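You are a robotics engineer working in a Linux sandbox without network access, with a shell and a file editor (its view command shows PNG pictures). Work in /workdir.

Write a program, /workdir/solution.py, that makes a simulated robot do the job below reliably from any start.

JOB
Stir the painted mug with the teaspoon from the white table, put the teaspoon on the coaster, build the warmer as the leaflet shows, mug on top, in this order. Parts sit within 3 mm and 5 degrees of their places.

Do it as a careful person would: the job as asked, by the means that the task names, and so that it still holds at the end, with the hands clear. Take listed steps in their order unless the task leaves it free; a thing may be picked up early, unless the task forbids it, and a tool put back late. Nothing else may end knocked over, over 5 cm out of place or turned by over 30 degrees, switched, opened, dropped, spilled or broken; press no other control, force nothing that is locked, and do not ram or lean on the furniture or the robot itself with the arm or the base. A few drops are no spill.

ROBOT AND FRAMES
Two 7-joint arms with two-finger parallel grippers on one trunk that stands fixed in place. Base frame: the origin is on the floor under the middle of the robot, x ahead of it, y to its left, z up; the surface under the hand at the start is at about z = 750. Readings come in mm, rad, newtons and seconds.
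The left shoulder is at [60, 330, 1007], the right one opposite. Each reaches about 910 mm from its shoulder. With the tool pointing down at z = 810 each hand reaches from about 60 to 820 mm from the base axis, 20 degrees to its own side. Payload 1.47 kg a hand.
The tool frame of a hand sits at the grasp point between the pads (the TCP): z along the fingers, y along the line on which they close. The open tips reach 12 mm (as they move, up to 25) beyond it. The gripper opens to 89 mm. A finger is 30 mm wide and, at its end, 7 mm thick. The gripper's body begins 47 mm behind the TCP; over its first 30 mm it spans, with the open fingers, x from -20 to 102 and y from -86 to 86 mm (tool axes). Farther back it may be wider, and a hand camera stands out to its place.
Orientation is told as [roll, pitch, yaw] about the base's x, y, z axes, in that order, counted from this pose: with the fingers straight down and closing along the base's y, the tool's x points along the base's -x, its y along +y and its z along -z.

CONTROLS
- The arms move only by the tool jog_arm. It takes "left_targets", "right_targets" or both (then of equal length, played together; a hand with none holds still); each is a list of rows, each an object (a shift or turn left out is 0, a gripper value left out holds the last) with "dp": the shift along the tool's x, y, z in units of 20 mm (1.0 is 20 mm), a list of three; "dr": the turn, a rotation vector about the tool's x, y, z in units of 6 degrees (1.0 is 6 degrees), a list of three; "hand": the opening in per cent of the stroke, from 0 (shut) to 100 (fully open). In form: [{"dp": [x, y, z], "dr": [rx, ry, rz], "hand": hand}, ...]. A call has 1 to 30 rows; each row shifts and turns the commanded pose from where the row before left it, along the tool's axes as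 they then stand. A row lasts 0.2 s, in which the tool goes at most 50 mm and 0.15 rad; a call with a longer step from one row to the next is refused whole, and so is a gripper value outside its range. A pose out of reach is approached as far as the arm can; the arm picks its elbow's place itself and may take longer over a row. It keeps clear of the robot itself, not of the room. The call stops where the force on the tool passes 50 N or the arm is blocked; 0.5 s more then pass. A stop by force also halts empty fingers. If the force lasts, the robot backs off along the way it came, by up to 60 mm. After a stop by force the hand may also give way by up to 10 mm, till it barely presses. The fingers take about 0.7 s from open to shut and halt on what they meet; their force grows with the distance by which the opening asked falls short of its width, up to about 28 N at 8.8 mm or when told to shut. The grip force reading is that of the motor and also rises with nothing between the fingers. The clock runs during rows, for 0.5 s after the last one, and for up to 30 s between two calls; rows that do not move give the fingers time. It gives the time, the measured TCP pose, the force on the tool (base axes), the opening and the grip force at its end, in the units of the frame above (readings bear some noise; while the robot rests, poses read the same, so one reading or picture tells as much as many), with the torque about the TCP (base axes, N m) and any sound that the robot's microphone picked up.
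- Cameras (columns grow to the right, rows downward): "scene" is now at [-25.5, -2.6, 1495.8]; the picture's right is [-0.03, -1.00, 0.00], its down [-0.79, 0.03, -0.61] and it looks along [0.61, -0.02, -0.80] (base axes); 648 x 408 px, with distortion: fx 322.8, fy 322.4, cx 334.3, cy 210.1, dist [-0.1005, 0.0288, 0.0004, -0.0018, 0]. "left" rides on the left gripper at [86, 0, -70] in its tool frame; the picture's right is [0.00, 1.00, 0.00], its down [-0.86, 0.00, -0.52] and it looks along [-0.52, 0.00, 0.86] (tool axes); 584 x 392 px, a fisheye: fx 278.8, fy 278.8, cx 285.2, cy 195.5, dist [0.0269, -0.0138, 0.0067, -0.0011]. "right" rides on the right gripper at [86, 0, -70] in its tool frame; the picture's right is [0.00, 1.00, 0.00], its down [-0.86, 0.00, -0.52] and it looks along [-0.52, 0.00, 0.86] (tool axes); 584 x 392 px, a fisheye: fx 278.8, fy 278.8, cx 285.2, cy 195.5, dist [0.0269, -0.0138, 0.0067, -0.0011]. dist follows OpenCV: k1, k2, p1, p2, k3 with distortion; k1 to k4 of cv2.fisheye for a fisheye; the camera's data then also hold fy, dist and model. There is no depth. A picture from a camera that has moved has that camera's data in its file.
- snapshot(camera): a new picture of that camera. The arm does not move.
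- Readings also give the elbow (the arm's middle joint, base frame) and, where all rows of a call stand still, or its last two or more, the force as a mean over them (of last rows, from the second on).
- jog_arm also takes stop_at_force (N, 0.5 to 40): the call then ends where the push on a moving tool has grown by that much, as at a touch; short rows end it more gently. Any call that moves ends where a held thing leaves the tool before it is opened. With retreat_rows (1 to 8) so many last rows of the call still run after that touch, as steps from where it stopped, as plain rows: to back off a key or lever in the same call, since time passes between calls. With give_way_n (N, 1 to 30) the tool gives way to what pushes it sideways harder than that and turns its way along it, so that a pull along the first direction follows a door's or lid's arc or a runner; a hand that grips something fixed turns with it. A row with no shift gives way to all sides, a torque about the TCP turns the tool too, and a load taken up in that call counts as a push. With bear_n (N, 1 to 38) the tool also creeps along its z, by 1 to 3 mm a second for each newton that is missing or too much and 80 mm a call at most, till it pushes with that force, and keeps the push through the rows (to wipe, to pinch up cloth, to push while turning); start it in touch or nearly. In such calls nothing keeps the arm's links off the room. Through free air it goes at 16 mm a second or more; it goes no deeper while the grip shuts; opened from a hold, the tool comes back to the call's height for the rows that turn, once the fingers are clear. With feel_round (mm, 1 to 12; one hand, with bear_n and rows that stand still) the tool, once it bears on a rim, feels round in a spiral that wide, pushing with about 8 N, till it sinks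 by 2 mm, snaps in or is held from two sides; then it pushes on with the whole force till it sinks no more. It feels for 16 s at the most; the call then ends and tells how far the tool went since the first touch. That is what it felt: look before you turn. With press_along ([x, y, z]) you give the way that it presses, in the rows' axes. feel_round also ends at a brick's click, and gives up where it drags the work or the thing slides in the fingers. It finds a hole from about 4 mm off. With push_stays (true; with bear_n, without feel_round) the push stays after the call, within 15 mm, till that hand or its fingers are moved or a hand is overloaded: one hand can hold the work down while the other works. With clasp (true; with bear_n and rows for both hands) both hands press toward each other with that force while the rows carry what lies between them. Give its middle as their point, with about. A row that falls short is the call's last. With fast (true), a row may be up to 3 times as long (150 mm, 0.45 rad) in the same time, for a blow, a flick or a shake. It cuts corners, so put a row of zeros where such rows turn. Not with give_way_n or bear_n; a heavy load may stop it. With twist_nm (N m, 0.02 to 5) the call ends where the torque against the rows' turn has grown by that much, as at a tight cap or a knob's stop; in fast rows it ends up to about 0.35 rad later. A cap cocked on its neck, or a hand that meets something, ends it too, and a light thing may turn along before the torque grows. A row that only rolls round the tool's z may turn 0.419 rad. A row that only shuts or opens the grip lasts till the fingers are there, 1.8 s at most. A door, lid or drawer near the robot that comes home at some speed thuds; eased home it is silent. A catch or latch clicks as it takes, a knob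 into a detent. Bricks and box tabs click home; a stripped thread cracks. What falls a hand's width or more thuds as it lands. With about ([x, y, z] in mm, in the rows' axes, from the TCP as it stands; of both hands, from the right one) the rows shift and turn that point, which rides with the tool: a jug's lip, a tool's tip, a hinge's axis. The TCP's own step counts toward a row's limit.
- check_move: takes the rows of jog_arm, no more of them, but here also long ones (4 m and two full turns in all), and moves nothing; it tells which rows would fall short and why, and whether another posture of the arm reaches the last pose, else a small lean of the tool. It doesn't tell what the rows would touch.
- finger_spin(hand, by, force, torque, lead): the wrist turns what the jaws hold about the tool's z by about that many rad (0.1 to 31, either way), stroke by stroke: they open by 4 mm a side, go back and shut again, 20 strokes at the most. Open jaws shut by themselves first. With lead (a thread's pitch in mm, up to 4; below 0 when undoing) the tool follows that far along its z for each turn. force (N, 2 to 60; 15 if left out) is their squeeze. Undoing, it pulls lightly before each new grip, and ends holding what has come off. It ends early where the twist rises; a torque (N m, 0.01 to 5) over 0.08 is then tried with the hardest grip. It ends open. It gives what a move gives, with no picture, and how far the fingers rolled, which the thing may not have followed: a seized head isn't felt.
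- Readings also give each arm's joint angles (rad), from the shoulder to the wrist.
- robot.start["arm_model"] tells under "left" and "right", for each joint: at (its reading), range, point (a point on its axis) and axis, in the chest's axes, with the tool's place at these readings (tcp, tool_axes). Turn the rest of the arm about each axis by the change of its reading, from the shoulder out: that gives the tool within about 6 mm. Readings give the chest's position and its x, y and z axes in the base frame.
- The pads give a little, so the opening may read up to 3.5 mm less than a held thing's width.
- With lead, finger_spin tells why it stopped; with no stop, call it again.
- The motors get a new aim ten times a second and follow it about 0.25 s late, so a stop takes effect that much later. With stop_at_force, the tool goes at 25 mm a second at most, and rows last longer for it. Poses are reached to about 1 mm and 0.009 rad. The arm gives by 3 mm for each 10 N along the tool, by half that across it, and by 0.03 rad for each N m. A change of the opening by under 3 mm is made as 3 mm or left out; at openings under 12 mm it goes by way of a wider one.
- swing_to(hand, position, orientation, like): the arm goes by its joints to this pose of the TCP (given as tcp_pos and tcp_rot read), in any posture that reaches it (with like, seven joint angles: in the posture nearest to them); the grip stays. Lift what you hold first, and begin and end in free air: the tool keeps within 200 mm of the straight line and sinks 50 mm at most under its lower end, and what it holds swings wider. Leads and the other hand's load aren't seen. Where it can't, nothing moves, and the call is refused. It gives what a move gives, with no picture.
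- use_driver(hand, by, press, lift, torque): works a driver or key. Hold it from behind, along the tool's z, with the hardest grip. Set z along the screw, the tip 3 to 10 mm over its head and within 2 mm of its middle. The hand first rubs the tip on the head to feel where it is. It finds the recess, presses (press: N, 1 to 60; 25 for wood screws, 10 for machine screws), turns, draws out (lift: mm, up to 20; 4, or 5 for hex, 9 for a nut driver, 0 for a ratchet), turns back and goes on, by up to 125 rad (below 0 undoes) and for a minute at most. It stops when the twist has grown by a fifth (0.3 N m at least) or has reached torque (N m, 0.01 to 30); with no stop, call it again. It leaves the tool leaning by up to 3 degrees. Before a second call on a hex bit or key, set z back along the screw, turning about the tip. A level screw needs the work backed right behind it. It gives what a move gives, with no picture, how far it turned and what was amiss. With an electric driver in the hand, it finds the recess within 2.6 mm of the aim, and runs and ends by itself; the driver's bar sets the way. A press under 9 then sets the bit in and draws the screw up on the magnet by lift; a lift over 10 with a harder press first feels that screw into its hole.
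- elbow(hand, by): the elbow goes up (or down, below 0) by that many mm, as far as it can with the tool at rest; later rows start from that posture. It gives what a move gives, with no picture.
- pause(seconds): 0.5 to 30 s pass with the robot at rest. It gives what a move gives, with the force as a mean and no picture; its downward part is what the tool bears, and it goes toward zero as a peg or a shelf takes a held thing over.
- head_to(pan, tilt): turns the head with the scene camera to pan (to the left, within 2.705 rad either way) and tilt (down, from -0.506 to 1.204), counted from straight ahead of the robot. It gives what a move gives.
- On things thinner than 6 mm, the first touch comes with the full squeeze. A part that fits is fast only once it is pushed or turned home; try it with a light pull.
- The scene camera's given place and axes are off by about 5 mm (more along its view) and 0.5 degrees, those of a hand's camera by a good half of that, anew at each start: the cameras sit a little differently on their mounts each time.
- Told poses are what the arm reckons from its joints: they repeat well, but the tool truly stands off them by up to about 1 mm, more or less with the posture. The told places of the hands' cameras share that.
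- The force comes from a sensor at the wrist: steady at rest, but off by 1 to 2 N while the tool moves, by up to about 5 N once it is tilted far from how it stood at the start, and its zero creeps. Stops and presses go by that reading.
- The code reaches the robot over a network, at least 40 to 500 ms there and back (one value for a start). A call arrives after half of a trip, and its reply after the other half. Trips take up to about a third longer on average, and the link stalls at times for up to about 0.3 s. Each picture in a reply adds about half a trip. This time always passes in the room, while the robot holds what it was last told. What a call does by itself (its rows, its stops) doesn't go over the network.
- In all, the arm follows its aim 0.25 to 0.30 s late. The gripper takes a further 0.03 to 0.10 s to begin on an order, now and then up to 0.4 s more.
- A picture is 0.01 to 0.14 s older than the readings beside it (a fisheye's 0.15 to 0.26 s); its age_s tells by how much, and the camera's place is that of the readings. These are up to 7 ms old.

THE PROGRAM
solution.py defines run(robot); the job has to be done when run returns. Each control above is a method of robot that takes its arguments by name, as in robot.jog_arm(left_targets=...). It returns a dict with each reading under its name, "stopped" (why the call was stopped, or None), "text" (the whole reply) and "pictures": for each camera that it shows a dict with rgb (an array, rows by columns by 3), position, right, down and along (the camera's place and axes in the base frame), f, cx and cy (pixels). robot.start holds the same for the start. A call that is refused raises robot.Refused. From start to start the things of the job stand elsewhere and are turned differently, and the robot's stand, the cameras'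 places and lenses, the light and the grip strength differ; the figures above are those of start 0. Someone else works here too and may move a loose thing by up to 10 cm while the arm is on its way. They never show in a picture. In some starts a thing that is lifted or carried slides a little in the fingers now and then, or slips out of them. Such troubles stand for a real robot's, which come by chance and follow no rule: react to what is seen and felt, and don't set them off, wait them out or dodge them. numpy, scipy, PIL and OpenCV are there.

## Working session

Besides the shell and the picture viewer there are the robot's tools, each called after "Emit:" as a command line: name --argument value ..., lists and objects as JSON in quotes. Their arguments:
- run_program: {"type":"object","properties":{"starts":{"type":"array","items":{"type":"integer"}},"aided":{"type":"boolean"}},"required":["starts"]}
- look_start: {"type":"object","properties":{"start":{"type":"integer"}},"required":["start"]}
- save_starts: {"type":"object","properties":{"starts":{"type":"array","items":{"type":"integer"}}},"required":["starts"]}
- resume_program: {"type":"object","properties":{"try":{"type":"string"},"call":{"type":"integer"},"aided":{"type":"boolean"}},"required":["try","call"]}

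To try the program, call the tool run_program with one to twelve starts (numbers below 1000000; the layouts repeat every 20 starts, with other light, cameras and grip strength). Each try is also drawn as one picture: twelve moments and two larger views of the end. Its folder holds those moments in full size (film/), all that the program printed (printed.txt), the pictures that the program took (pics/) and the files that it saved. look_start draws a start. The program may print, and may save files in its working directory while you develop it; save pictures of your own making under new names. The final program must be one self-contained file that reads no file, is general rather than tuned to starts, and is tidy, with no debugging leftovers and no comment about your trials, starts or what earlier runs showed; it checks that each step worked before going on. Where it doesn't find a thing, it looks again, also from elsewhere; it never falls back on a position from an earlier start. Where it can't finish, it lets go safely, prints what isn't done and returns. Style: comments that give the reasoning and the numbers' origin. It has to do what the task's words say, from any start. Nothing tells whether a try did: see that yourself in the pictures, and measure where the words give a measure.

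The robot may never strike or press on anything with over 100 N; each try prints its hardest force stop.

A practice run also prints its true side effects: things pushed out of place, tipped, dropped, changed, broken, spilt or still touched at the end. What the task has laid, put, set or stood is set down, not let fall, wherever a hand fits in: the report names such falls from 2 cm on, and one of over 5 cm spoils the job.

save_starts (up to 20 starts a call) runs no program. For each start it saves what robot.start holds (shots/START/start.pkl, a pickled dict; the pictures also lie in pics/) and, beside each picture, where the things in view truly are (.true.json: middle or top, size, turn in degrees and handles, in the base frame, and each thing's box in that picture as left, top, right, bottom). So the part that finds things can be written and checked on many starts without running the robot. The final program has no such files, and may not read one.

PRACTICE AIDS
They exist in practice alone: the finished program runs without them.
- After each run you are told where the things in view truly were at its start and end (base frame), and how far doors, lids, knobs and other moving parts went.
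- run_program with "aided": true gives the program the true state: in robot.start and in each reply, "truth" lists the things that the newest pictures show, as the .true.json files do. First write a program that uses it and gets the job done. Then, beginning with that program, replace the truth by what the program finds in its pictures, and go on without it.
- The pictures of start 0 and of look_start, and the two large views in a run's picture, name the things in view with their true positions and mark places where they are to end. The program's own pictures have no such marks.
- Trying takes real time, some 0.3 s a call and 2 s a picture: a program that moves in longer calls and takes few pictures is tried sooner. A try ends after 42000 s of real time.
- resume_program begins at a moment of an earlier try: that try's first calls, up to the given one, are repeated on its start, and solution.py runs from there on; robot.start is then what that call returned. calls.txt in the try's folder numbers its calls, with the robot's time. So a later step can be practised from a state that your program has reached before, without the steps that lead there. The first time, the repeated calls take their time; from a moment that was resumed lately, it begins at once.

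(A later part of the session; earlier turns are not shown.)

```bash
cd /workdir
dev/M 020 124 | grep -E '^[A-Za-z]' | tail -125 | head -50 | cut -c1-150; echo; dev/M 020 121 | grep -E '^[A-Za-z]' | tail -78 | head -36 | cut -c1-150
```

```text
PUT mug 1
LOC base 0.97 share 0.28 [640.4 -173.6 750.7] moved 4.0 0.1 err [1.4 2.4 0.7] tilt 0/0 dyaw 0.6
LOC grate 0.54 share 0.53 [638.2 -175.5 818.] moved 3.6 4.2 err [-1.5 1.4 1.] tilt 4/0 dyaw -1.3
LOC mug 0.63 share 1.00 [648.7 -177.2 821.8] moved 9.6 2.6 ERR [2.8 1.7 2.7] tilt 4/0 dyaw 0.3
PRINT the mug does not sit right; trying again
PLAN mug grate right 112 -1
MISS base 0.00 share 0.00 [640.4 -173.6 750.7] moved 0.0 0.0 err [1.4 2.4 0.7] tilt 0/0 dyaw 0.6
LOC grate 0.74 share 0.27 [639.7 -177.1 818.] moved 2.2 1.5 err [0.2 -0.2 1.] tilt 4/0 dyaw 0.0
LOC mug 0.83 share 1.00 [647.7 -177.7 821.3] moved 2.7 1.0 ERR [2.4 1.2 2.3] tilt 4/0 dyaw 0.6
LOC mug 0.65 share 1.00 [648.1 -179. 820.4] moved 1.6 1.2 err [3.1 0.1 1.4] tilt 4/0 dyaw -0.6
HELD mug 80.1
grip mug 0.64 0.66 [0. 0. -0.] 0.0 ERR [-0.1 -1.4 3.5] tilt 3/4 dyaw 0.4
LOC base 0.98 share 0.08 [640. -176.1 750.7] moved 2.5 0.2 err [1. -0.1 0.7] tilt 0/0 dyaw 0.7
LOC grate 0.58 share 0.82 [639.5 -177.5 816.8] moved 2.5 3.2 err [0.4 -0.3 -0.2] tilt 1/0 dyaw 0.3
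grip mug 0.57 0.60 [-0. 0. 0.] 0.0 ERR [0.5 -1.4 4.6] tilt 1/3 dyaw 0.4
LOC grate 0.66 share 0.40 [639.1 -177.1 816.9] moved 0.6 2.2 err [0.4 0.2 -0.1] tilt 2/0 dyaw 1.0
aim 0.54 [4.7 -0.1 -0.4] 1.7
PUT mug 1
LOC base 0.95 share 0.19 [641.4 -179. 750.9] moved 3.3 0.5 ERR [2.4 -3. 0.9] tilt 0/0 dyaw 0.3
LOC grate 0.65 share 0.56 [640.5 -178.9 817.7] moved 1.5 2.9 err [1.9 -2.1 1.7] tilt 2/0 dyaw -0.6
LOC mug 0.68 share 1.00 [637.6 -175.7 821.] moved 4.6 0.8 err [-1.3 -1.1 1.9] tilt 2/0 dyaw -0.4
PRINT the mug does not sit right; trying again
PLAN mug grate right -70 10
MISS base 0.00 share 0.00 [641.4 -179. 750.9] moved 0.0 0.0 ERR [2.4 -3. 0.9] tilt 0/0 dyaw 0.3
LOC grate 0.71 share 0.27 [639.8 -177.8 817.4] moved 1.4 0.6 err [1.1 -0.9 1.4] tilt 2/0 dyaw -0.0
LOC mug 0.87 share 1.00 [638. -175.6 820.6] moved 1.6 0.0 err [-0.9 -0.9 1.5] tilt 2/0 dyaw 0.2
LOC mug 0.81 share 1.00 [637.7 -175.1 820.] moved 0.8 0.3 err [-1.3 -0.4 0.9] tilt 2/0 dyaw -0.1
HELD mug 80.1
grip mug 0.68 0.65 [-0. 0. -0.] 0.0 err [0.5 -0.4 2.] tilt 2/1 dyaw 0.3
LOC base 0.99 share 0.13 [641.2 -177.3 750.9] moved 1.8 0.2 err [2.2 -1.3 0.9] tilt 0/0 dyaw 0.1
LOC grate 0.61 share 0.88 [642.3 -177. 815.4] moved 3.5 2.4 ERR [3.8 0.1 -1.6] tilt 3/0 dyaw 0.1
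grip mug 0.63 0.60 [0. 0. 0.] 0.0 err [0.5 -1.2 2.5] tilt 4/3 dyaw 0.3
LOC grate 0.68 share 0.34 [639.7 -177.3 816.2] moved 2.7 0.8 err [1.2 -0.1 -0.8] tilt 3/0 dyaw 0.5
aim 0.67 [2.4 0.2 -0.2] 1.2
PUT mug 1
LOC base 0.93 share 0.28 [643.7 -179.3 750.9] moved 3.3 0.0 ERR [4.7 -3.3 0.9] tilt 0/0 dyaw 0.1
MISS grate 0.45 share 0.48 [642.7 -179.7 816.2] moved 0.0 0.0 ERR [3.8 -3.5 0.1] tilt 1/0 dyaw 0.9
LOC mug 0.72 share 1.00 [640.5 -178.7 822.] moved 4.1 1.0 ERR [0.5 -3.9 3.8] tilt 1/0 dyaw -0.1
PRINT the mug does not sit right; trying again
PLAN mug grate right -70 1
MISS base 0.00 share 0.00 [643.7 -179.3 750.9] moved 0.0 0.0 ERR [4.7 -3.3 0.9] tilt 0/0 dyaw 0.1
LOC grate 0.73 share 0.26 [640.2 -177.5 816.] moved 3.4 0.8 err [1.3 -1.3 0.] tilt 1/0 dyaw 0.3
LOC mug 0.87 share 1.00 [640.1 -178. 821.1] moved 2.7 0.9 ERR [0.3 -3.5 2.7] tilt 1/0 dyaw 0.2
LOC mug 0.78 share 1.00 [639.9 -177.3 821.6] moved 0.8 0.5 ERR [-0. -2.9 3.2] tilt 1/0 dyaw -0.3
HELD mug 80.3
grip mug 0.63 0.61 [0. -0. 0.] 0.0 ERR [-0.3 1.6 4.3] tilt 1/2 dyaw 0.3
LOC base 0.94 share 0.28 [641.8 -177.2 750.8] moved 2.8 0.3 err [2.8 -1.2 0.8] tilt 0/0 dyaw 0.4
LOC grate 0.61 share 0.90 [642. -176.7 815.3] moved 4.0 1.2 err [3.2 -0.7 -0.7] tilt 1/0 dyaw 0.2
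grip mug 0.64 0.63 [-0. -0. 0.] 0.0 ERR [-0.5 1.9 4.6] tilt 1/1 dyaw -0.0
LOC grate 0.64 share 0.40 [640.3 -177.5 816.4] moved 2.2 0.4 err [1.4 -1.6 0.4] tilt 1/0 dyaw 0.1

LOC board 0.83 share 0.73 [580.6 254. 750.3] moved 0.7 0.1 err [0.6 -1. 0.3] tilt 0/0 dyaw 0.1
LOC grate 0.74 share 1.00 [625.7 254. 766.2] moved 0.2 0.5 err [0.7 -1.1 0.2] tilt 0/0 dyaw 0.0
LOC grate 0.74 share 0.90 [624.8 255.1 765.4] moved 1.6 1.1 err [-0.2 0.2 -0.6] tilt 1/0 dyaw 0.1
HELD grate 2.9
grip grate 0.77 0.78 [0. 0. 0.] 0.0 err [-0.2 -0.1 1.2] tilt 12/13 dyaw 0.2
LOC base 0.90 share 0.38 [573.1 -47.7 750.1] moved 0.8 0.0 err [0.1 -0.7 0.1] tilt 0/0 dyaw 0.1
grip grate 0.76 0.77 [-0. -0. 0.] 0.0 err [0.1 -0.4 1.] tilt 0/1 dyaw 0.3
LOC base 0.96 share 0.17 [572.9 -47.1 750.1] moved 0.6 0.1 err [-0.1 -0.1 0.1] tilt 0/0 dyaw 0.0
aim 0.76 [-0.1 -0.2 -1.2] 1.3
PUT grate 1
LOC base 0.99 share 0.18 [574.3 -48.3 750.] moved 1.6 0.2 err [1.3 -1.3 -0.] tilt 0/0 dyaw -0.1
LOC grate 0.64 share 0.93 [572.9 -49. 816.1] moved 1.6 0.5 err [-0. -0.9 0.1] tilt 1/0 dyaw -0.3
PLAN mug grate left 211 12
LOC mug 0.88 share 1.00 [441.8 116.8 750.3] moved 0.4 0.8 err [-0.2 -0.5 0.8] tilt 0/0 dyaw -0.7
LOC mug 0.87 share 1.00 [441.6 116.6 750.4] moved 0.3 0.4 err [-0.3 -0.9 0.9] tilt 0/0 dyaw -0.3
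HELD mug 79.9
grip mug 0.76 0.75 [0. -0. 0.] 0.0 err [-0.7 -1.8 0.] tilt 1/0 dyaw -0.5
LOC base 0.99 share 0.12 [574.4 -48.2 750.] moved 0.1 0.5 err [1.4 -1.2 -0.] tilt 0/0 dyaw -0.6
LOC grate 0.60 share 0.87 [575.7 -47.7 814.6] moved 3.3 3.9 ERR [3.4 0.5 -1.5] tilt 4/0 dyaw -0.6
grip mug 0.70 0.68 [-0. 0. 0.] 0.0 err [0.3 -1.2 0.4] tilt 4/4 dyaw -0.5
LOC grate 0.68 share 0.35 [572.7 -47.9 815.3] moved 3.1 1.1 err [0.2 0.3 -0.7] tilt 4/0 dyaw 0.3
aim 0.69 [-0.6 -0.2 0.2] 0.5
PUT mug 1
LOC base 0.89 share 0.29 [572.8 -49.5 749.9] moved 2.0 0.6 err [-0.2 -2.5 -0.1] tilt 0/0 dyaw 0.0
LOC grate 0.67 share 0.52 [572.4 -49.2 815.2] moved 1.0 2.6 err [-0.6 -1.3 -0.8] tilt 1/0 dyaw -0.1
LOC mug 0.72 share 1.00 [575.6 -46.2 818.9] moved 3.7 0.4 err [0.3 -1.1 0.1] tilt 1/0 dyaw 0.5
PRINT the mug does not sit right; trying again
PLAN mug grate right -78 -1
MISS base 0.00 share 0.00 [572.8 -49.5 749.9] moved 0.0 0.0 err [-0.2 -2.5 -0.1] tilt 0/0 dyaw 0.0
LOC grate 0.73 share 0.30 [573.6 -46.9 815.4] moved 2.6 0.3 err [0.5 1. -0.6] tilt 1/0 dyaw -0.4
LOC mug 0.92 share 1.00 [575.7 -45.2 818.7] moved 1.7 0.0 err [0.4 -0. -0.] tilt 1/0 dyaw 0.2
LOC mug 0.83 share 1.00 [575.7 -45.4 818.8] moved 0.2 0.6 err [0.5 -0.2 0.] tilt 1/0 dyaw 0.7
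HELD mug 79.9
grip mug 0.60 0.57 [0. 0. 0.] 0.0 err [-0.1 0.1 0.4] tilt 1/0 dyaw 0.3
LOC base 0.93 share 0.29 [575. -45.6 749.9] moved 4.5 0.6 err [2. 1.4 -0.1] tilt 0/0 dyaw -0.5
LOC grate 0.62 share 0.88 [575.9 -46.1 813.8] moved 3.5 2.0 ERR [2. 2. -3.2] tilt 1/0 dyaw -0.3
```

```bash
cd /workdir && wc -l src/* && cat src/1_geom* src/2_things*
```

```text
  123 src/1_geom.py
  318 src/2_things.py
  351 src/3_vision.py
  209 src/4_arm.py
  240 src/5_plan.py
  325 src/6_job.py
 1566 total
"""Stir the mug, lay the teaspoon on the coaster, build the mug warmer.

The leaflet's steps: (1) the base, (2) the tea light into its pocket, (3) four
legs, pins up, into its sockets, (4) the grate, tabs up, onto the pins, (5) the
mug onto the middle of the grate, its handle running the way the tabs run.

Things are found by colour in top views and then measured by fitting their
edges in the hand cameras' pictures. For every thing that is carried, the arm,
the grip and the final turn are chosen together, by reach and by clearance.
Lengths are in mm, angles in degrees, forces in N; poses are 4 x 4 matrices.
"""
import collections
import contextlib
import copy
import functools
import itertools

import cv2
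import numpy as np
from scipy import ndimage
from scipy.interpolate import CubicSpline
from scipy.spatial import ConvexHull
from scipy.spatial.transform import Rotation

TABLE = 750.0
X, Y, Z = np.eye(3)
inv = np.linalg.inv
norm = np.linalg.norm


class Trouble(Exception):
    """A step went wrong; it may be tried again after a fresh look."""


# ------------------------------------------------------------------ geometry

def frame(position=(0, 0, 0), axes=None):
    pose = np.eye(4)
    pose[:3, 3] = position
    if axes is not None:
        pose[:3, :3] = axes
    return pose


def shift(x=0.0, y=0.0, z=0.0):
    return frame((x, y, z))


def turn(axis, degrees):
    return frame(axes=Rotation.from_rotvec(axis * degrees, degrees=True).as_matrix())


def carry(pose, points):
    """Points of a frame, told in the frame above it (for one pose or many)."""
    return np.asarray(points, float) @ np.swapaxes(pose[..., :3, :3], -1, -2) + (
        pose[:3, 3] if pose.ndim == 2 else pose[..., None, :3, 3])


def wrap(degrees):
    return (degrees + 180) % 360 - 180


def bearing(vector):
    return np.degrees(np.arctan2(vector[1], vector[0]))


def unit(vectors):
    return vectors / (norm(vectors, axis=-1, keepdims=True) + 1e-9)


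def dot(a, b):
    return np.sum(a * b, axis=-1)


def angle(a, b):
    return np.degrees(np.arccos(np.clip(dot(unit(a), unit(b)), -1, 1)))


def gap(a, b):
    """Distance and angle between two poses."""
    return (norm(a[:3, 3] - b[:3, 3]),
            np.degrees(Rotation.from_matrix(a[:3, :3].T @ b[:3, :3]).magnitude()))


def unlikeness(poses, pose):
    """One measure for both, for many poses: a degree counts like 3 mm."""
    return norm((poses - pose) * (120, 120, 120, 1), axis=(1, 2))


def raised(pose, height):
    return shift(z=height) @ pose


def at_least(pose, points, height):
    """The pose, raised if need be until none of its points is under a height."""
    return raised(pose, max(0, height - carry(pose, points)[:, 2].min()))


def aim(heading, tilt):
    """The tool pointing down, its camera on the side `heading`; `tilt` swings
    the fingers to that side, which brings the camera on top."""
    return turn(Z, heading) @ turn(Y, -tilt) @ np.diag([1.0, -1.0, -1.0, 1.0])


def heading_of(pose):
    return bearing(pose[:3, 1]) + 90


def line(start, end, step=40.0, spin=7.5, long_way=False):
    """Poses after `start` up to `end`, within a row's limits (50 mm, 8.6 deg).
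    Heading and tilt change apart, so that a level load stays level."""
    swing = wrap(heading_of(end) - heading_of(start))
    if long_way:
        swing -= np.copysign(360, swing)
    rest = Rotation.from_matrix((inv(start) @ turn(Z, -swing) @ end)[:3, :3]).as_rotvec(degrees=True)
    way = end[:3, 3] - start[:3, 3]
    count = max(1, int(np.ceil(max(norm(way) / step, (abs(swing) + norm(rest)) / spin) - 1e-6)))
    part = np.arange(1, count + 1)[:, None] / count
    poses = np.tile(np.eye(4), (count, 1, 1))
    poses[:, :3, 3] = start[:3, 3] + part * way
    poses[:, :3, :3] = (Rotation.from_rotvec(part * swing * Z, degrees=True).as_matrix() @ start[:3, :3]
                        @ Rotation.from_rotvec(part * rest, degrees=True).as_matrix())
    return list(poses)


# -------------------------------------------------------------------- shapes

def corner(a, b):
    """Signed distance from a right-angled corner, given those from its sides."""
    return np.hypot(np.maximum(a, 0), np.maximum(b, 0)) + np.minimum(np.maximum(a, b), 0)


def spokes(count):
    around = np.arange(count) * 2 * np.pi / count
    return np.outer(np.cos(around), X) + np.outer(np.sin(around), Y)


class Box:
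    """A block, given by its ranges along x, y and z."""

    def __init__(self, xs, ys, zs):
        ranges = np.array([xs, ys, zs], float)
        self.middle, self.half = ranges.mean(1), np.ptp(ranges, axis=1) / 2

    def girth(self, step):
        """Points round it at half its height, and the normals there."""
        points, normals = [], []
        for out, along in ((X, Y), (-X, Y), (Y, X), (-Y, X)):
            for part in np.linspace(-1, 1, int(2 * self.half @ along / step) + 2):
                points.append(self.middle + (out + part * along) * self.half)
                normals.append(out)
        return np.array(points), np.array(normals)

    def skin(self, step):
        levels = np.linspace(-1, 1, int(2 * self.half[2] / step) + 2) * self.half[2]
        ring = np.vstack([self.girth(step)[0], self.middle])
        return np.unique(np.vstack([ring + level * Z for level in levels]), axis=0)

    def beside(self, own):
        return corner(abs(own[..., 0]) - self.half[0], abs(own[..., 1]) - self.half[1])

    def distance(self, points):
        own = points - self.middle
        return corner(self.beside(own), abs(own[..., 2]) - self.half[2])

    def blocks(self, starts, ways, margin):
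        """Which of the straight ways lead through it."""
        own, half = starts - self.middle, self.half + margin
        ends = (np.array([-half, half])[:, None] - own) / (ways + 1e-9)
        enter, leave = np.maximum(ends.min(0).max(1), 0), np.minimum(ends.max(0).min(1), 1)
        nearest = np.clip(-dot(own[:, :2], ways[:, :2]) / (dot(ways[:, :2], ways[:, :2]) + 1e-9), enter, leave)
        return (enter < leave) & (self.beside(own + nearest[:, None] * ways) < margin + 0.01)


class Disc(Box):
    """An upright cylinder."""

    def __init__(self, radius, zs, x=0.0, y=0.0):
        super().__init__((x - radius, x + radius), (y - radius, y + radius), zs)

    def girth(self, step):
        normals = spokes(max(12, int(2 * np.pi * self.half[0] / step)))
        return self.middle + self.half[0] * normals, normals

    def beside(self, own):
        return np.hypot(own[..., 0], own[..., 1]) - self.half[0]


class Cup(Disc):
    """A cylinder that is hollow down to the drink's surface."""

    def __init__(self, radius, height, level):
        super().__init__(radius, (0, height))
        self.hollow = Disc(radius - 3, (level, 3 * height))

    def distance(self, points):
        return np.maximum(super().distance(points), -self.hollow.distance(points))

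    def blocks(self, starts, ways, margin):
        at_rim = starts + ways * (2 * self.half[2] - starts[:, 2:]) / (ways[:, 2:] + 1e-9)
        return super().blocks(starts, ways, margin) & (self.hollow.distance(np.array([starts, at_rim])) > 0).any(0)


# An edge is a function of the eye's place. It gives points on the edge and, for
# each, the way out of the shape, at right angles to the line of sight.

def outwards(points, tangents, normals, eye):
    across = unit(np.cross(tangents, points - eye))
    return points, across * np.sign(dot(across, normals))[:, None]


def rim(shape, step=2.0):
    """The edge round a shape's top face."""
    points, normals = shape.girth(step)
    return lambda eye: outwards(points + shape.half * Z, np.cross(Z, normals), normals, eye)


def outline(shape, step=3.0, ends=(Z, -Z)):
    """The edges between a face that the eye sees and one that it doesn't."""
    ring, normals = shape.girth(step)
    edges = [(point + end * shape.half, normal, end) for point, normal in zip(ring, normals) for end in ends]
    if not isinstance(shape, Disc):
        edges += [(shape.middle + (a + b) * shape.half + level * Z, a, b) for a in (X, -X) for b in (Y, -Y)
                  for level in np.arange(step / 2 - shape.half[2], shape.half[2], step)]
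    points, one, other = map(np.array, zip(*edges))

    def seen_from(eye):
        on = dot(one, eye - points) * dot(other, eye - points) < 0
        return outwards(points[on], np.cross(one, other)[on], (one + other)[on], eye)
    return seen_from


def tube(stations, step=2.0):
    """Both sides of a round rod through stations (x, y, z, radius)."""
    stations = np.array(stations, float)
    run = np.append(0, np.cumsum(norm(np.diff(stations[:, :3], axis=0), axis=1)))
    rod = np.array([np.interp(np.arange(step / 2, run[-1], step), run, column) for column in stations.T]).T

    def seen_from(eye):
        across = np.cross(unit(np.gradient(rod[:, :3], axis=0)), unit(rod[:, :3] - eye))
        keep = np.diff(np.cumsum(norm(across, axis=1)).round(), prepend=0) > 0     # fewer where seen end on
        out = np.vstack([unit(across[keep]), -unit(across[keep])])
        both = np.tile(rod[keep], (2, 1))
        return both[:, :3] + both[:, 3:] * out, out
    return seen_from


def loop(half, step=2.0):
    """A smooth closed edge, given by points of its half with y >= 0, from +x to -x."""
    half = np.array(half, float)
    corners = np.vstack([half, half[-2::-1] * (1, -1, 1)])
    run = np.append(0, np.cumsum(norm(np.diff(corners, axis=0), axis=1)))
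    curve, at = CubicSpline(run, corners, bc_type='periodic'), np.arange(0, run[-1], step)
    return lambda eye: outwards(curve(at), curve(at, 1), np.cross(curve(at, 1), Z), eye)


# -------------------------------------------------------------------- things
# Sizes were measured in rectified close-ups. A thing's frame has its origin in
# the middle of its underside, z up; x points to the spoon's bowl, to the mug's
# handle, along the grate's tabs, and on the board from the rack to the grate.

SOCKETS = [(43, 43), (43, -43), (-43, -43), (-43, 43)]      # also the grate's holes
VENTS = [(0, 0), (20, 0), (-20, 0), (0, 20), (0, -20)]
RACK_HOLES = [(-88, 6), (-88, 42), (-48, 6), (-48, 42)]
BASE_TOP, BASE_FLOOR = 18.0, 4.0    # the pocket and the sockets are equally deep
BOARD_TOP, RACK_TOP, RAIL_TOP = 8.0, 24.0, 16.0
LEG_SHOULDER, LEG_TOP = 62.0, 70.0
PLATE = 3.0                         # the grate's thickness
COASTER_TOP = 6.0
MUG_RIM, DRINK_LEVEL = 103.0, 75.0
BOWL = np.array([47.0, 0.0, 6.0])   # middle of the spoon's bowl, 23 mm behind its tip

SOLIDS = {
    'teaspoon': [Box((-70, 30), (-3.5, 3.5), (0, 12)), Disc(14, (0, 12), 44), Disc(11, (0, 12), 59)],
    'mug': [Cup(40.5, MUG_RIM, DRINK_LEVEL), Box((38, 78), (-7, 7), (25, 97))],
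    'coaster': [Disc(50, (0, COASTER_TOP))],
    'base': [Box((-56, 56), (-56, 56), (0, BASE_TOP))],
    'board': [Box((-105, 105), (-60, 60), (0, BOARD_TOP)), Box((-101, -35), (-8, 56), (BOARD_TOP, RACK_TOP))]
             + [Box((-5, 95), (y - 4, y + 4), (BOARD_TOP, RAIL_TOP)) for y in (25, -25)],
    'tea light': [Disc(19, (0, 21))],
    'leg': [Disc(6, (0, LEG_SHOULDER)), Disc(2.5, (LEG_SHOULDER, LEG_TOP))],
    'grate': [Box((-55, 55), (-55, 55), (0, PLATE))] + [Box((-30, 30), (52 * y, 55 * y), (0, 18)) for y in (1, -1)],
}
TALL = ('mug', 'leg', 'teaspoon')

# How the inside of an edge differs from its outside: weights for red, green and
# blue. Polished metal and through holes may differ in any way.
DARK, LIGHT, EITHER = (-0.3, -0.4, -0.3), (0.3, 0.4, 0.3), None
WARM, BLUE, BROWN, CREAM = (1, 0, -1), (-1, 0, 1), (0.3, -0.3, -1), (2.5, 1, -1.5)

EDGES = {   # where they differ from the solids, it is by bevels
    'teaspoon': [(tube([(-68, 0, 1, 3.7), (-48, 0, 1.8, 3.9), (-20, 0, 7.5, 2.4), (10, 0, 12.5, 1.3), (24, 0, 11, 1.7)]),
                  EITHER),
                 (loop([(69.5, 0, 11), (63, 8.7, 11), (45, 13.8, 9.5), (31, 8.5, 10), (27, 0, 10)], 1), EITHER)],
    'mug': [(tube([(*(39.5 * spoke[:2]), 102, 1.4) for spoke in spokes(90)], 4), BLUE),
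            (tube([(44, 0, 88, 6), (53, 0, 91.5, 5.8), (64, 0, 87, 5.5), (71, 0, 77, 5.3), (72.5, 0, 65, 5)], 1.5),
             EITHER),
            (tube([(70, 0, 86, 5), (74, 0, 78, 4.8), (75, 0, 70, 4)], 1), BLUE)],
    'coaster': [(outline(Disc(49.6, (1, 5))), WARM)],
    'base': [(outline(Box((-55.8, 55.8), (-55.8, 55.8), (1.2, BASE_TOP))), BROWN), (rim(Disc(20, (0, BASE_TOP)), 3), DARK)]
            + [(rim(Disc(6.15, (0, BASE_TOP), *socket), 1.2), DARK) for socket in SOCKETS],
    'board': [(outline(Box((-104.5, 104.5), (-58.5, 59.5), (0, 7)), 5), DARK), (outline(SOLIDS['board'][1], 2), WARM)],
    'tea light': [(rim(Disc(18.8, (0, 21)), 1.2), CREAM)],
    # A standing leg's foot counts only against something darker, or a socket's far rim would pass for it.
    'leg': [(tube([(0, 0, 1, 6), (0, 0, 61, 6)], 3), EITHER), (tube([(0, 0, 62, 2.5), (0, 0, 69, 2.5)], 1), EITHER),
            (outline(Disc(6, (0.7, 61.5)), 0.7, [Z]), EITHER), (outline(Disc(6, (0.7, 61.5)), 0.7, [-Z]), LIGHT),
            (outline(Disc(2.5, (62, 69.3)), 0.7), EITHER)],
    'tipped leg': [(tube([(0, 0, 1, 6), (0, 0, 61, 6)], 3), EITHER), (outline(Disc(6, (0.3, 61.7)), 1.5), EITHER),
                   (tube([(0, 0, 63, 2.3), (0, 0, 69, 2)], 0.5), EITHER), (outline(Disc(2, (62, 69.5)), 0.5, [Z]), EITHER)],
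    'grate': [(outline(solid), DARK) for solid in SOLIDS['grate']]
             + [(rim(Disc(3.9, (0, PLATE / 2), *hole)), EITHER) for hole in SOCKETS]
             + [(rim(Disc(4.5, (0, PLATE / 2), *hole)), EITHER) for hole in VENTS],
}


class Thing:
    """A thing and where it is believed to be. It rides along with its parent:
    the board or base it sits in, or the hand that holds it. Until it has been
    seen it is kept under the floor, out of everything's way."""

    def __init__(self, kind, pose=shift(z=-1000), parent=None, solids=None, edges=None):
        self.kind, self.local, self.parent = kind, pose, parent
        self.solids, self.usual_edges = solids or SOLIDS.get(kind), edges or EDGES.get(kind)
        self.lost = False       # then its pose only tells where to begin the search

    @property
    def pose(self):
        return self.local if self.parent is None else self.parent.pose @ self.local

    @pose.setter
    def pose(self, pose):
        self.local = pose if self.parent is None else inv(self.parent.pose) @ pose

    @property
    def place(self):
        return self.pose[:3, 3]

    @property
    def state(self):
        """Its kind, and whether it is far from the way that it usually stands or lies."""
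        tipped = self.kind in ('leg', 'teaspoon') and abs(self.pose[2, 2]) < 0.7
        return f'tipped {self.kind}' if tipped else self.kind

    @property
    def edges(self):
        return EDGES.get(self.state, self.usual_edges)

    def skin(self):
        """Points on its surface, in its own frame."""
        return np.vstack([solid.skin(20) for solid in self.solids])

    def ride_on(self, parent):
        pose = self.pose
        self.parent = parent
        self.pose = pose

    def lose(self):
        self.ride_on(None)
        self.lost = True

    def has_left(self, pose):
        """Whether it is farther from a pose than measuring errs."""
        return np.greater(gap(pose, self.pose), (6, 8) if self.state == self.kind else (15, 20)).any()

    def distance(self, points):
        """How far points of the base frame are from it (below 0: inside)."""
        own = carry(inv(self.pose), points)
        return np.min([solid.distance(own) for solid in self.solids], axis=0)

    def hides(self, points, eye, margin):
        own = carry(inv(self.pose), np.vstack([eye, points]))
        return np.any([solid.blocks(own[1:], own[0] - own[1:], margin) for solid in self.solids], axis=0)


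def ground(points, things):
    """The height of what lies under each point: the table, or something flat on it."""
    height = np.full(points.shape[:-1], TABLE)
    for thing in things:
        if thing.kind not in TALL:
            own = carry(inv(thing.pose), points)
            for solid in thing.solids:
                top = thing.place[2] + solid.middle[2] + solid.half[2]
                height = np.maximum(height, top * (solid.beside(own - solid.middle) < -1))
    return height


def at_rest(thing, pose, things):
    """How a thing comes to lie from a pose: as low as it can, if need be across an edge."""
    middle = frame(carry(pose, thing.skin.mean(0)))
    tilts = np.array([(x, y, 0) for x in range(-24, 25, 6) for y in range(-24, 25, 6) if np.hypot(x, y) < 26])
    poses = middle @ np.array([turn(tilt, 1) for tilt in tilts]) @ inv(middle) @ pose
    skins = carry(poses, np.vstack([solid.skin(6) for solid in thing.solids]))
    lifts = (ground(skins, [other for other in things if other is not thing]) - skins[..., 2]).max(1)
    best = np.argmin(lifts + norm(tilts, axis=1) / 30)
    return raised(poses[best], lifts[best])


# ---------------------------------------------------------------------- hand

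STROKE = 89.0


def tip_reach(opening):
    """How far the tips stand beyond the TCP (felt against the table)."""
    return np.interp(opening, [0, 25, 40, 60, 81, 89], [25, 25.2, 24.4, 21.7, 15.5, 12.7])


def fingers(opening):
    half, tip = opening / 2, tip_reach(opening)
    return [Box((-15, 15), (side * half, side * (half + thick)), (tip - 50, tip - short))
            for thick, short in ((7, 0), (14, 15)) for side in (1, -1)]


def finger_edges(opening):
    """The edges of the open fingers that their own camera sees against the table."""
    runs = [((15, 7.6, -14), (15, 7.6, -3.5), Y), ((15, 2.5, -2), (15, 6, -2), Z),            # the finger's end
            ((11, 0, -2.1), (-11, 0, -2.1), -Y), ((-14.1, 0, -6), (-14.1, 0, -32), -Y)]         # its pad
    one = np.array([(point + (0, opening / 2, tip_reach(opening)), np.subtract(b, a), out)
                    for a, b, out in runs for point in np.linspace(a, b, 12)])
    return lambda eye: outwards(*np.vstack([one, one * (1, -1, 1)]).swapaxes(0, 1), eye)


def knuckles(opening):
    """The links from the fingers to the gripper's body, and that body's front."""
    half, root = opening / 2, tip_reach(opening) - 36
    return [Box((-15, 15), (side * inner, side * outer), (-62, reach)) for side in (1, -1)
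            for inner, outer, reach in ((half + 5, half + 24, root), (half + 15, 53 + 0.36 * opening, root - 14))
            ] + [Box((-34, 34), (-50, 50), (-150, -75)), Box((-21, 21), (-50, 50), (-75, -47))]


@functools.lru_cache
def finger_points(opening):
    return np.vstack([part.skin(13) for part in fingers(opening)])


@functools.lru_cache
def body_points(opening):
    """The hand behind its fingers, as measured in the other hand's pictures."""
    back, camera = Box((-56, -36), (-25, 25), (-118, -72)), Box((78, 108), (-13, 13), (-92, -62))
    return np.vstack([part.skin(35) for part in knuckles(opening) + [back, camera, Disc(48, (-280, -180))]])
```

```bash
cd /workdir && cat src/3_vision*
```

```text
# -------------------------------------------------------------------- seeing

class Sight:
    """What a hand's camera can see with the tool at some pose."""

    def __init__(self, arm, tool):
        self.arm, self.tool, self.lens = arm, tool, arm.lens
        self.told = tool @ arm.camera
        self.screens = [Thing('hand', tool, solids=fingers(arm.width) + knuckles(arm.width))]
        self.load = arm.load
        if arm.load is not None:
            self.screens.append(Thing(arm.load.kind, tool @ arm.load.local))

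    @property
    def pose(self):
        return self.told @ self.arm.mount_error

    def project(self, points):
        """Pixels (column, row) of points, by OpenCV's fisheye model."""
        own, lens = carry(inv(self.pose), points), self.lens
        off_axis = np.hypot(own[..., 0], own[..., 1]) + 1e-9
        theta = np.minimum(np.arctan2(off_axis, own[..., 2]), 1.5)
        radius = theta * np.polyval([*lens['dist'][::-1], 1], theta ** 2)
        return own[..., :2] * (radius / off_axis)[..., None] * (lens['f'], lens['fy']) + (lens['cx'], lens['cy'])

    def sees(self, points, things=(), owner=None):
        """Which points are in the picture (it is black from 61 degrees off the
        axis on), and not behind the hand, its load or the things."""
        eye, pixels = self.pose[:3, 3], self.project(points)
        seen = ((pixels > 3) & (pixels + 4 < self.lens['rgb'].shape[1::-1])).all(1)
        seen &= angle(points - eye, self.pose[:3, 2]) < 59
        screens = self.screens[:1] if owner is self.load else self.screens
        for thing in screens + [thing for thing in things if thing not in (owner, self.load)]:
            seen &= ~thing.hides(points, eye, 1.0)
        return seen

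    def edges(self, thing, things=()):
        """The visible points of a thing's edges, with their ways out, their colour
        weights (0 for either contrast), and the share of all points they make."""
        eye = carry(inv(thing.pose), self.pose[:3, 3])
        parts = [edge(eye) for edge, _ in thing.edges]
        own, out = (np.vstack(column) for column in zip(*parts))
        weights = np.repeat([contrast or (0, 0, 0) for _, contrast in thing.edges], [len(p) for p, _ in parts], axis=0)
        points = carry(thing.pose, own)
        seen = self.sees(points, things, thing)
        return points[seen], out[seen] @ thing.pose[:3, :3].T, weights[seen], seen.mean()

    def share(self, thing, things):
        return self.edges(thing, things)[3]


class View(Sight):
    """A picture. Its colours are told as parts of the white table's colour, which
    takes out the light and the camera's colour cast."""

    def __init__(self, arm, picture):
        super().__init__(arm, arm.pose)
        self.told = camera_pose(picture)
        rgb = cv2.GaussianBlur(picture['rgb'].astype(np.float32), (0, 0), 0.7)
        few = rgb[::4, ::4].reshape(-1, 3)
        low, high = np.percentile(few[:, 1], [55, 85])      # the table fills most of a picture
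        self.rgb = rgb / np.median(few[(few[:, 1] >= low) & (few[:, 1] <= high)], axis=0)

    def colours(self, pixels):
        return cv2.remap(self.rgb, pixels.astype(np.float32), None, cv2.INTER_CUBIC, borderMode=cv2.BORDER_REPLICATE)

    def evidence(self, thing, things, offsets):
        """For each visible edge point: its place, its way out in pixels per mm, and
        how strong an edge of the right kind lies at each offset along that way."""
        points, out, weights, _ = self.edges(thing, things)
        if not len(points):
            return points, out, np.zeros((0, len(offsets)))
        size = norm(points - self.pose[:3, 3], axis=1)[:, None] / self.lens['f']
        pixels = self.project(points[:, None] + offsets[:, None] * (size * out)[:, None])
        colours, along = self.colours(pixels), unit(pixels[:, -1:] - pixels[:, :1])[..., ::-1] * (1, -1)
        light = ndimage.maximum_filter1d(colours.mean(2), 15, axis=1) + 0.2

        def contrast(change):
            any_way = np.maximum(abs(change @ DARK), abs(change @ WARM) * 0.8)
            return np.where(weights.any(1, keepdims=True), -dot(change, weights[:, None]), any_way)

        askew = abs(contrast(self.colours(pixels + along) - self.colours(pixels - along))) / 2
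        strength = (contrast(np.gradient(colours, offsets, axis=1)) - askew) / light
        return points, out / size, np.maximum(strength, 0) / FAINT_EDGE


FAINT_EDGE = 0.02       # change of brightness per pixel; about twice what grain makes


def camera_pose(picture):
    axes = np.transpose([picture['right'], picture['down'], picture['along']])
    return frame(picture['position'], Rotation.from_matrix(axes).as_matrix())


def fit(thing, views, things, spread, pivot=None):
    """Move a thing until its edges lie on those in the pictures.

    `spread` tells how far off it may be along and about the axes of `pivot` (by
    default its own frame). Returns how well the edges are borne out, 0 to 1."""
    start, spread = thing.pose, np.array(spread, float)
    pivot = start if pivot is None else pivot
    moved = np.zeros(6)     # in units of the spread
    for first in (True, False, False):
        offsets = np.arange(-40, 40.1, 1.0) if first else np.arange(-6, 6.1, 0.5)
        points, out, strength = map(np.vstack, zip(*(view.evidence(thing, things, offsets) for view in views)))
        if len(points) < 12:
            return 0.0
        out = out @ pivot[:3, :3]
        lever = np.hstack([out, np.radians(np.cross(carry(inv(pivot), points), out))]) * spread
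        step = np.zeros(6)
        if first:
            # Many moves are tried at once, lest the nearest edge is taken for the right one.
            trials = np.random.default_rng(0).normal(size=(1500, 6)) * np.linspace(0, 1.6, 1500)[:, None]
            near = ndimage.gaussian_filter1d(ndimage.maximum_filter1d(strength / (1 + strength), 3), 1)
            at = np.clip(np.rint(trials @ lever.T + 40).astype(int), 0, 80)
            step = trials[np.argmax(near[np.arange(len(near)), at].mean(1) - 0.003 * dot(trials, trials))]
        for blur in np.linspace(2.5 if first else 1.5, 1, 8):
            now = lever @ step
            pull = strength ** 3 * np.exp(-0.5 * ((offsets - now[:, None]) / blur) ** 2) + 1e-12
            miss = pull @ offsets / pull.sum(1) - now
            trust = pull.max(1) / (1 + pull.max(1)) / (1 + (miss / blur) ** 4)
            weighted = 0.2 * lever.T * trust    # neighbouring points err alike
            step = step + np.linalg.solve(weighted @ lever + np.eye(6), weighted @ miss - moved - step)
        moved += step
        change = moved * spread
        thing.pose = pivot @ frame(change[:3]) @ turn(change[3:], 1) @ inv(pivot) @ start
    return trust.mean()


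def ramp(value, low, high):
    return np.clip((value - low) / (high - low), 0, 1)


def warmth(rgb):
    return np.log((rgb[..., 0] + 0.03) / (rgb[..., 2] + 0.03))


# How much each pixel looks like a material, 0 to 1. Against the table, wood and
# cork have a warmth of about 0.7, wax of 0.12 and the mug's rim of -0.7.

def wood(rgb):
    return ramp(warmth(rgb), 0.15, 0.4)


def wax(rgb):
    return ramp(warmth(rgb), 0.02, 0.1) * ramp(warmth(rgb), 0.35, 0.22) * ramp(rgb[..., 1], 0.5, 0.65)


def blue(rgb):
    return ramp(warmth(rgb), -0.05, -0.35)


def dark(rgb):
    return ramp(rgb[..., 0], 0.7, 0.5) * (1 - wood(rgb) / 2)


def black(rgb):
    return ramp(rgb[..., 0], 0.5, 0.3) * (1 - wood(rgb))


def steel(rgb):
    """Polished steel mirrors the room, so it is lighter or darker than what it lies on."""
    grey = np.clip(120 * rgb[..., 1], 0, 255).astype(np.uint8)
    ground = cv2.medianBlur(grey, 41).astype(np.float32) + 1
    return np.maximum(ramp(abs(grey / ground - 1), 0.04, 0.2), dark(rgb))


# How each kind is searched for: the spot and the material that stand out; the turns
# that give different footprints, and those that only its edges tell apart; how far
# off a first guess may be; the least score of a true fit; and how it lies.
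Look = collections.namedtuple('Look', 'spot material turns twins spread least lying', defaults=[np.eye(4)])
LOOKS = {
    'base': Look(14 * Z, wood, range(-42, 48, 6), [0], (3, 3, 1, 0, 0, 4), 0.55),
    'coaster': Look(4 * Z, wood, [0], [0], (3, 3, 1, 0, 0, 0), 0.7),
    'board': Look(10 * Z, dark, range(0, 180, 5), [0, 180], (3, 3, 1, 0, 0, 3), 0.5),
    'grate': Look(PLATE * Z, black, range(0, 90, 6), [0, 90], (3, 3, 3, 3, 3, 3), 0.45),
    'mug': Look(102 * Z, blue, [0], range(0, 360, 15), (3, 3, 1, 0, 0, 5), 0.38),
    'tea light': Look(21 * Z, wax, [0], [0], (3, 3, 3, 10, 10, 0), 0.6),
    'teaspoon': Look(7 * Z, steel, range(0, 360, 4), [0, 180], (3, 3, 1, 0, 1, 4), 0.45),
    'leg': Look(50 * Z, None, [], [], (1.5, 1.5, 0.7, 0.3, 0.3, 0), 0.45),
    'tipped leg': Look(31 * Z, None, [], [], (4, 2, 2, 0, 3, 3), 0.43, turn(Y, 90)),
    'tipped teaspoon': Look(-45 * X + 2 * Z, None, [], [], (3, 3, 3, 6, 6, 10), 0.45, turn(Y, 90)),
}
CELL = 2.0


def grid(rows, columns):
    return np.moveaxis(np.mgrid[:rows, :columns, :1], 0, -1)[:, :, 0]


def top_view(views, screens, below, look, low, high):
    """The material's likeness between two corners, at its height over the table and
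    the things `below`, as a mean of all views that see a spot; near views count most."""
    counts = np.ceil(np.subtract(high, low) / (5 * CELL)).astype(int)
    spots = np.append(low, TABLE) + 5 * CELL * (grid(*counts) + (0.4, 0.4, 0))
    spots[..., 2] = ground(spots, below) + look.spot[2]

    def finer(coarse):
        return cv2.resize(coarse.astype(np.float32), None, fx=5, fy=5)

    total, weights = 0.0, 1e-4
    for view in views:
        seen = finer(view.sees(spots.reshape(-1, 3), screens).reshape(counts)) > 0.99
        weight = seen * finer((300 / norm(spots - view.pose[:3, 3], axis=2)) ** 4)
        total += weight * cv2.remap(look.material(view.rgb), finer(view.project(spots)), None, cv2.INTER_LINEAR)
        weights += weight
    return total / weights


def peaks(match, least):
    """The cells that match best within 20 mm round them, the very best first."""
    return sorted(map(tuple, np.argwhere((match == ndimage.maximum_filter(match, 21)) & (match > least))), key=lambda cell: -match[cell])


def likely_poses(thing, views, things, low, high):
    """The few places where a top view best matches the thing's footprint: a list of (likelihood, pose)."""
    look, others = LOOKS[thing.kind], [other for other in things if other is not thing]
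    below = others if thing.kind in HOLDS else []    # only what is carried comes onto other things
    top = top_view(views, [other for other in others if other.kind == 'mug'], below, look, low, high)
    size = int((norm(thing.skin[:, :2], axis=1).max() + 24) / CELL)
    spots = CELL * (grid(2 * size + 1, 2 * size + 1) - (size, size, 0))
    matches, fringes = [], []
    for degrees in look.turns:
        if thing.kind == 'mug':
            outside = abs(norm(spots, axis=2) - 39.5) - 1.5     # only its rim is blue
        else:
            outside = Thing(thing.kind, turn(Z, degrees)).distance(spots + 2.5 * Z)
        matches.append(sum(cv2.filter2D(image, -1, part / part.sum(), borderType=cv2.BORDER_CONSTANT)
                           for image, part in ((top, outside < 0), (1 - top, abs(outside - 6.5) < 3.5))) - 1)
        fringes.append(np.argwhere(abs(outside - 20) < 2) - size)
    best, which = np.max(matches, axis=0), np.argmax(matches, axis=0)
    found = []
    for i, j in peaks(best, max(0.2, 0.6 * best.max())):
        # A thing ends at its footprint; a shadow or an edge that looks like it runs on.
        runs_on = ndimage.map_coordinates(top, (fringes[which[i, j]] + (i, j)).T, order=0, cval=1).max()
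        found.append((best[i, j] - runs_on / 2,
                      shift(*(low + CELL * np.array([i, j])), TABLE) @ turn(Z, look.turns[which[i, j]])))
    found = [(likelihood, at_rest(thing, pose, below)) for likelihood, pose in sorted(found, key=lambda one: -one[0])[:4]]
    return [(likelihood, pose @ turn(Z, twin)) for likelihood, pose in found for twin in look.twins]


def streaks(view, things):
    """Four pictures in one: how clear the fine lines are that no known thing accounts for; that
    times the cosine and the sine of twice their angle; and where the view is free."""
    grey = np.log(view.rgb.mean(2) + 0.2)
    down, right = np.gradient(grey - cv2.GaussianBlur(grey, (0, 0), 2))     # without soft shadows
    square = right ** 2 + down ** 2
    lines = np.dstack([square, down ** 2 - right ** 2, -2 * right * down]) / (square + FAINT_EDGE ** 2 / 3)[..., None]
    free = (ndimage.minimum_filter(view.rgb[..., 1], 9) > 0.02).astype(np.float32)
    for thing in things:
        for pixel in view.project(view.edges(thing, things)[0]).round().astype(int):
            cv2.circle(free, pixel, 1, 0, -1)
    for thing in view.screens + [thing for thing in things if thing.kind in TALL]:
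        for solid in thing.solids:
            cv2.fillConvexPoly(free, cv2.convexHull(view.project(carry(thing.pose, solid.skin(10))).astype(np.int32)), 0)
    free = ndimage.minimum_filter(free, 7)[..., None]
    return cv2.GaussianBlur(np.dstack([lines * free, free]), (0, 0), 1.5)


def likely_legs(thing, views, things, low, high, beyond):
    """Where a leg may lie or stand. It mirrors what is round it, but it is streaked lengthwise."""
    others = [other for other in things if other is not thing]
    spots = np.append(low, TABLE) + CELL * grid(*np.ceil(np.subtract(high, low) / CELL).astype(int))
    spots[..., 2] = ground(spots, others)
    pictures = [streaks(view, others) for view in views]

    def lines(height, way=None):
        """For each view and spot: how clear the lines along a way (or any) are, and how free the view."""
        for view, picture in zip(views, pictures):
            pixels = view.project(spots + height * Z)
            clear, cosine, sine, free = cv2.split(cv2.remap(picture, pixels.astype(np.float32), None, cv2.INTER_LINEAR))
            if way is not None:
                twice = 2 * np.angle((view.project(spots + height * Z + way) - pixels) @ (1, 1j))
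                clear = cosine * np.cos(twice) + sine * np.sin(twice)
            yield np.dstack([clear, free])

    def mean(total, part):
        clear, free = cv2.split(cv2.filter2D(total, -1, part / part.sum()))
        return clear / (free + 0.7)

    def best_of(matches, stances):
        best, which = np.max(matches, axis=0) * (beyond(spots) < -3), np.argmax(matches, axis=0)
        return [(best[i, j], frame(spots[i, j]) @ stances[which[i, j]]) for i, j in peaks(best, 0.1)[:3]]

    # Of a standing leg, the top shows best.
    offsets = CELL * (grid(61, 61) - (30, 30, 0))
    radius, top = norm(offsets, axis=2), sum(lines(LEG_SHOULDER))
    body = sum(sum(lines(height, Z)) for height in range(15, 60, 10)) / 5
    found = best_of([0.6 * (mean(top, radius < 6) - mean(top, abs(radius - 13) < 3) + mean(body, radius < 7))], [np.eye(4)])
    # Lines that run on past a lying leg's ends, or beside it, belong to something else.
    matches, headings = [], [turn(Z, heading) for heading in range(0, 180, 10)]
    for heading in headings:
        along, across, _ = cv2.split(abs(carry(inv(heading), offsets)))
        body = sum(lines(7, heading[:3, 0]))
        matches.append(mean(body, (along < 32) & (across < 7)) - mean(body, (abs(along - 48) < 8) & (across < 7)).clip(0)
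                       - mean(body, (along < 32) & (abs(across - 17) < 5)).clip(0))
    return found + [(likelihood, at_rest(thing, pose @ turn(Z, twin) @ turn(Y, 90) @ shift(z=-LEG_TOP / 2), things))
                    for likelihood, pose in best_of(matches, headings) for twin in (0, 180)]


def measure(thing, views, things, known=True):
    """Fit a thing. One picture tells its height and tilt badly, so these stay close to what is known."""
    look = LOOKS[thing.state]
    spread = np.minimum(look.spread, (3, 3, 1, 2, 2, 5)) if known else look.spread
    return fit(thing, views, things, spread, thing.pose @ frame(look.spot, look.lying[:3, :3].T))


def locate(thing, views, things, guesses=()):
    """Fit a thing where it was and from each guess (likelihood, pose); keep the best, if any is good."""
    was, found = thing.pose, []
    for likelihood, guess in [(0.0 if thing.lost else 1.0, was), *guesses]:
        thing.pose = guess
        score, look = measure(thing, views, things, guess is was), LOOKS[thing.state]
        fellows = [other for other in things if other.kind == thing.kind and other is not thing]
        if score > look.least and all(other.distance(carry(thing.pose, look.spot)) > 3 for other in fellows):
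            # Hidden edges count as much as wrong ones, which score about 0.25.
            seen = max(view.share(thing, things) for view in views)
            found.append(((score - 0.25) * seen + likelihood / 2, thing.pose))
    thing.pose = max(found, key=lambda pair: pair[0])[1] if found else was
    return bool(found)


def fit_load(view, spread, slide=0.0):
    """Fit the thing in the hand. Its spread is told along and about the level way
    ahead, the line on which the fingers close, and the vertical."""
    thing, was = view.load, view.load.pose
    thing.pose = raised(was, -slide)
    score = fit(thing, [view], [], spread, frame(view.tool[:3, 3]) @ turn(Z, heading_of(view.tool)))
    fitted, thing.pose = thing.pose, was
    return score, fitted


def check_grip(view):
    """See whether the load has slid in the fingers, which it does downwards. The spoon and
    the tea light show that too badly, and are out of the fingers before it matters."""
    if view.arm.hold in ('leg', 'grate', 'mug'):
        fits = [fit_load(view, (0.4, 0.3, 0.7, 0.6, 0.8, 0.2), slide) for slide in [0, -3, *range(3, 24, 2)]]
        score, pose = max(fits, key=lambda pair: pair[0])
        if score > max(fits[0][0] + 0.08, 0.5):
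            view.load.pose = pose


def is_even(view, mug):
    """Whether the drink has one colour. The patch of powder is warmer than the rest by 0.5
    at first and by 0.07 when it is nearly gone; grain makes 0.02."""
    spots = carry(mug.pose, np.vstack([radius * spokes(3 * radius) for radius in range(1, 28, 2)]) + DRINK_LEVEL * Z)
    seen = view.sees(spots, [mug])
    shades = warmth(view.colours(view.project(spots)[None])[0])[seen]
    return seen.mean() > 0.5 and np.percentile(shades, 98) - np.median(shades) < 0.045
```

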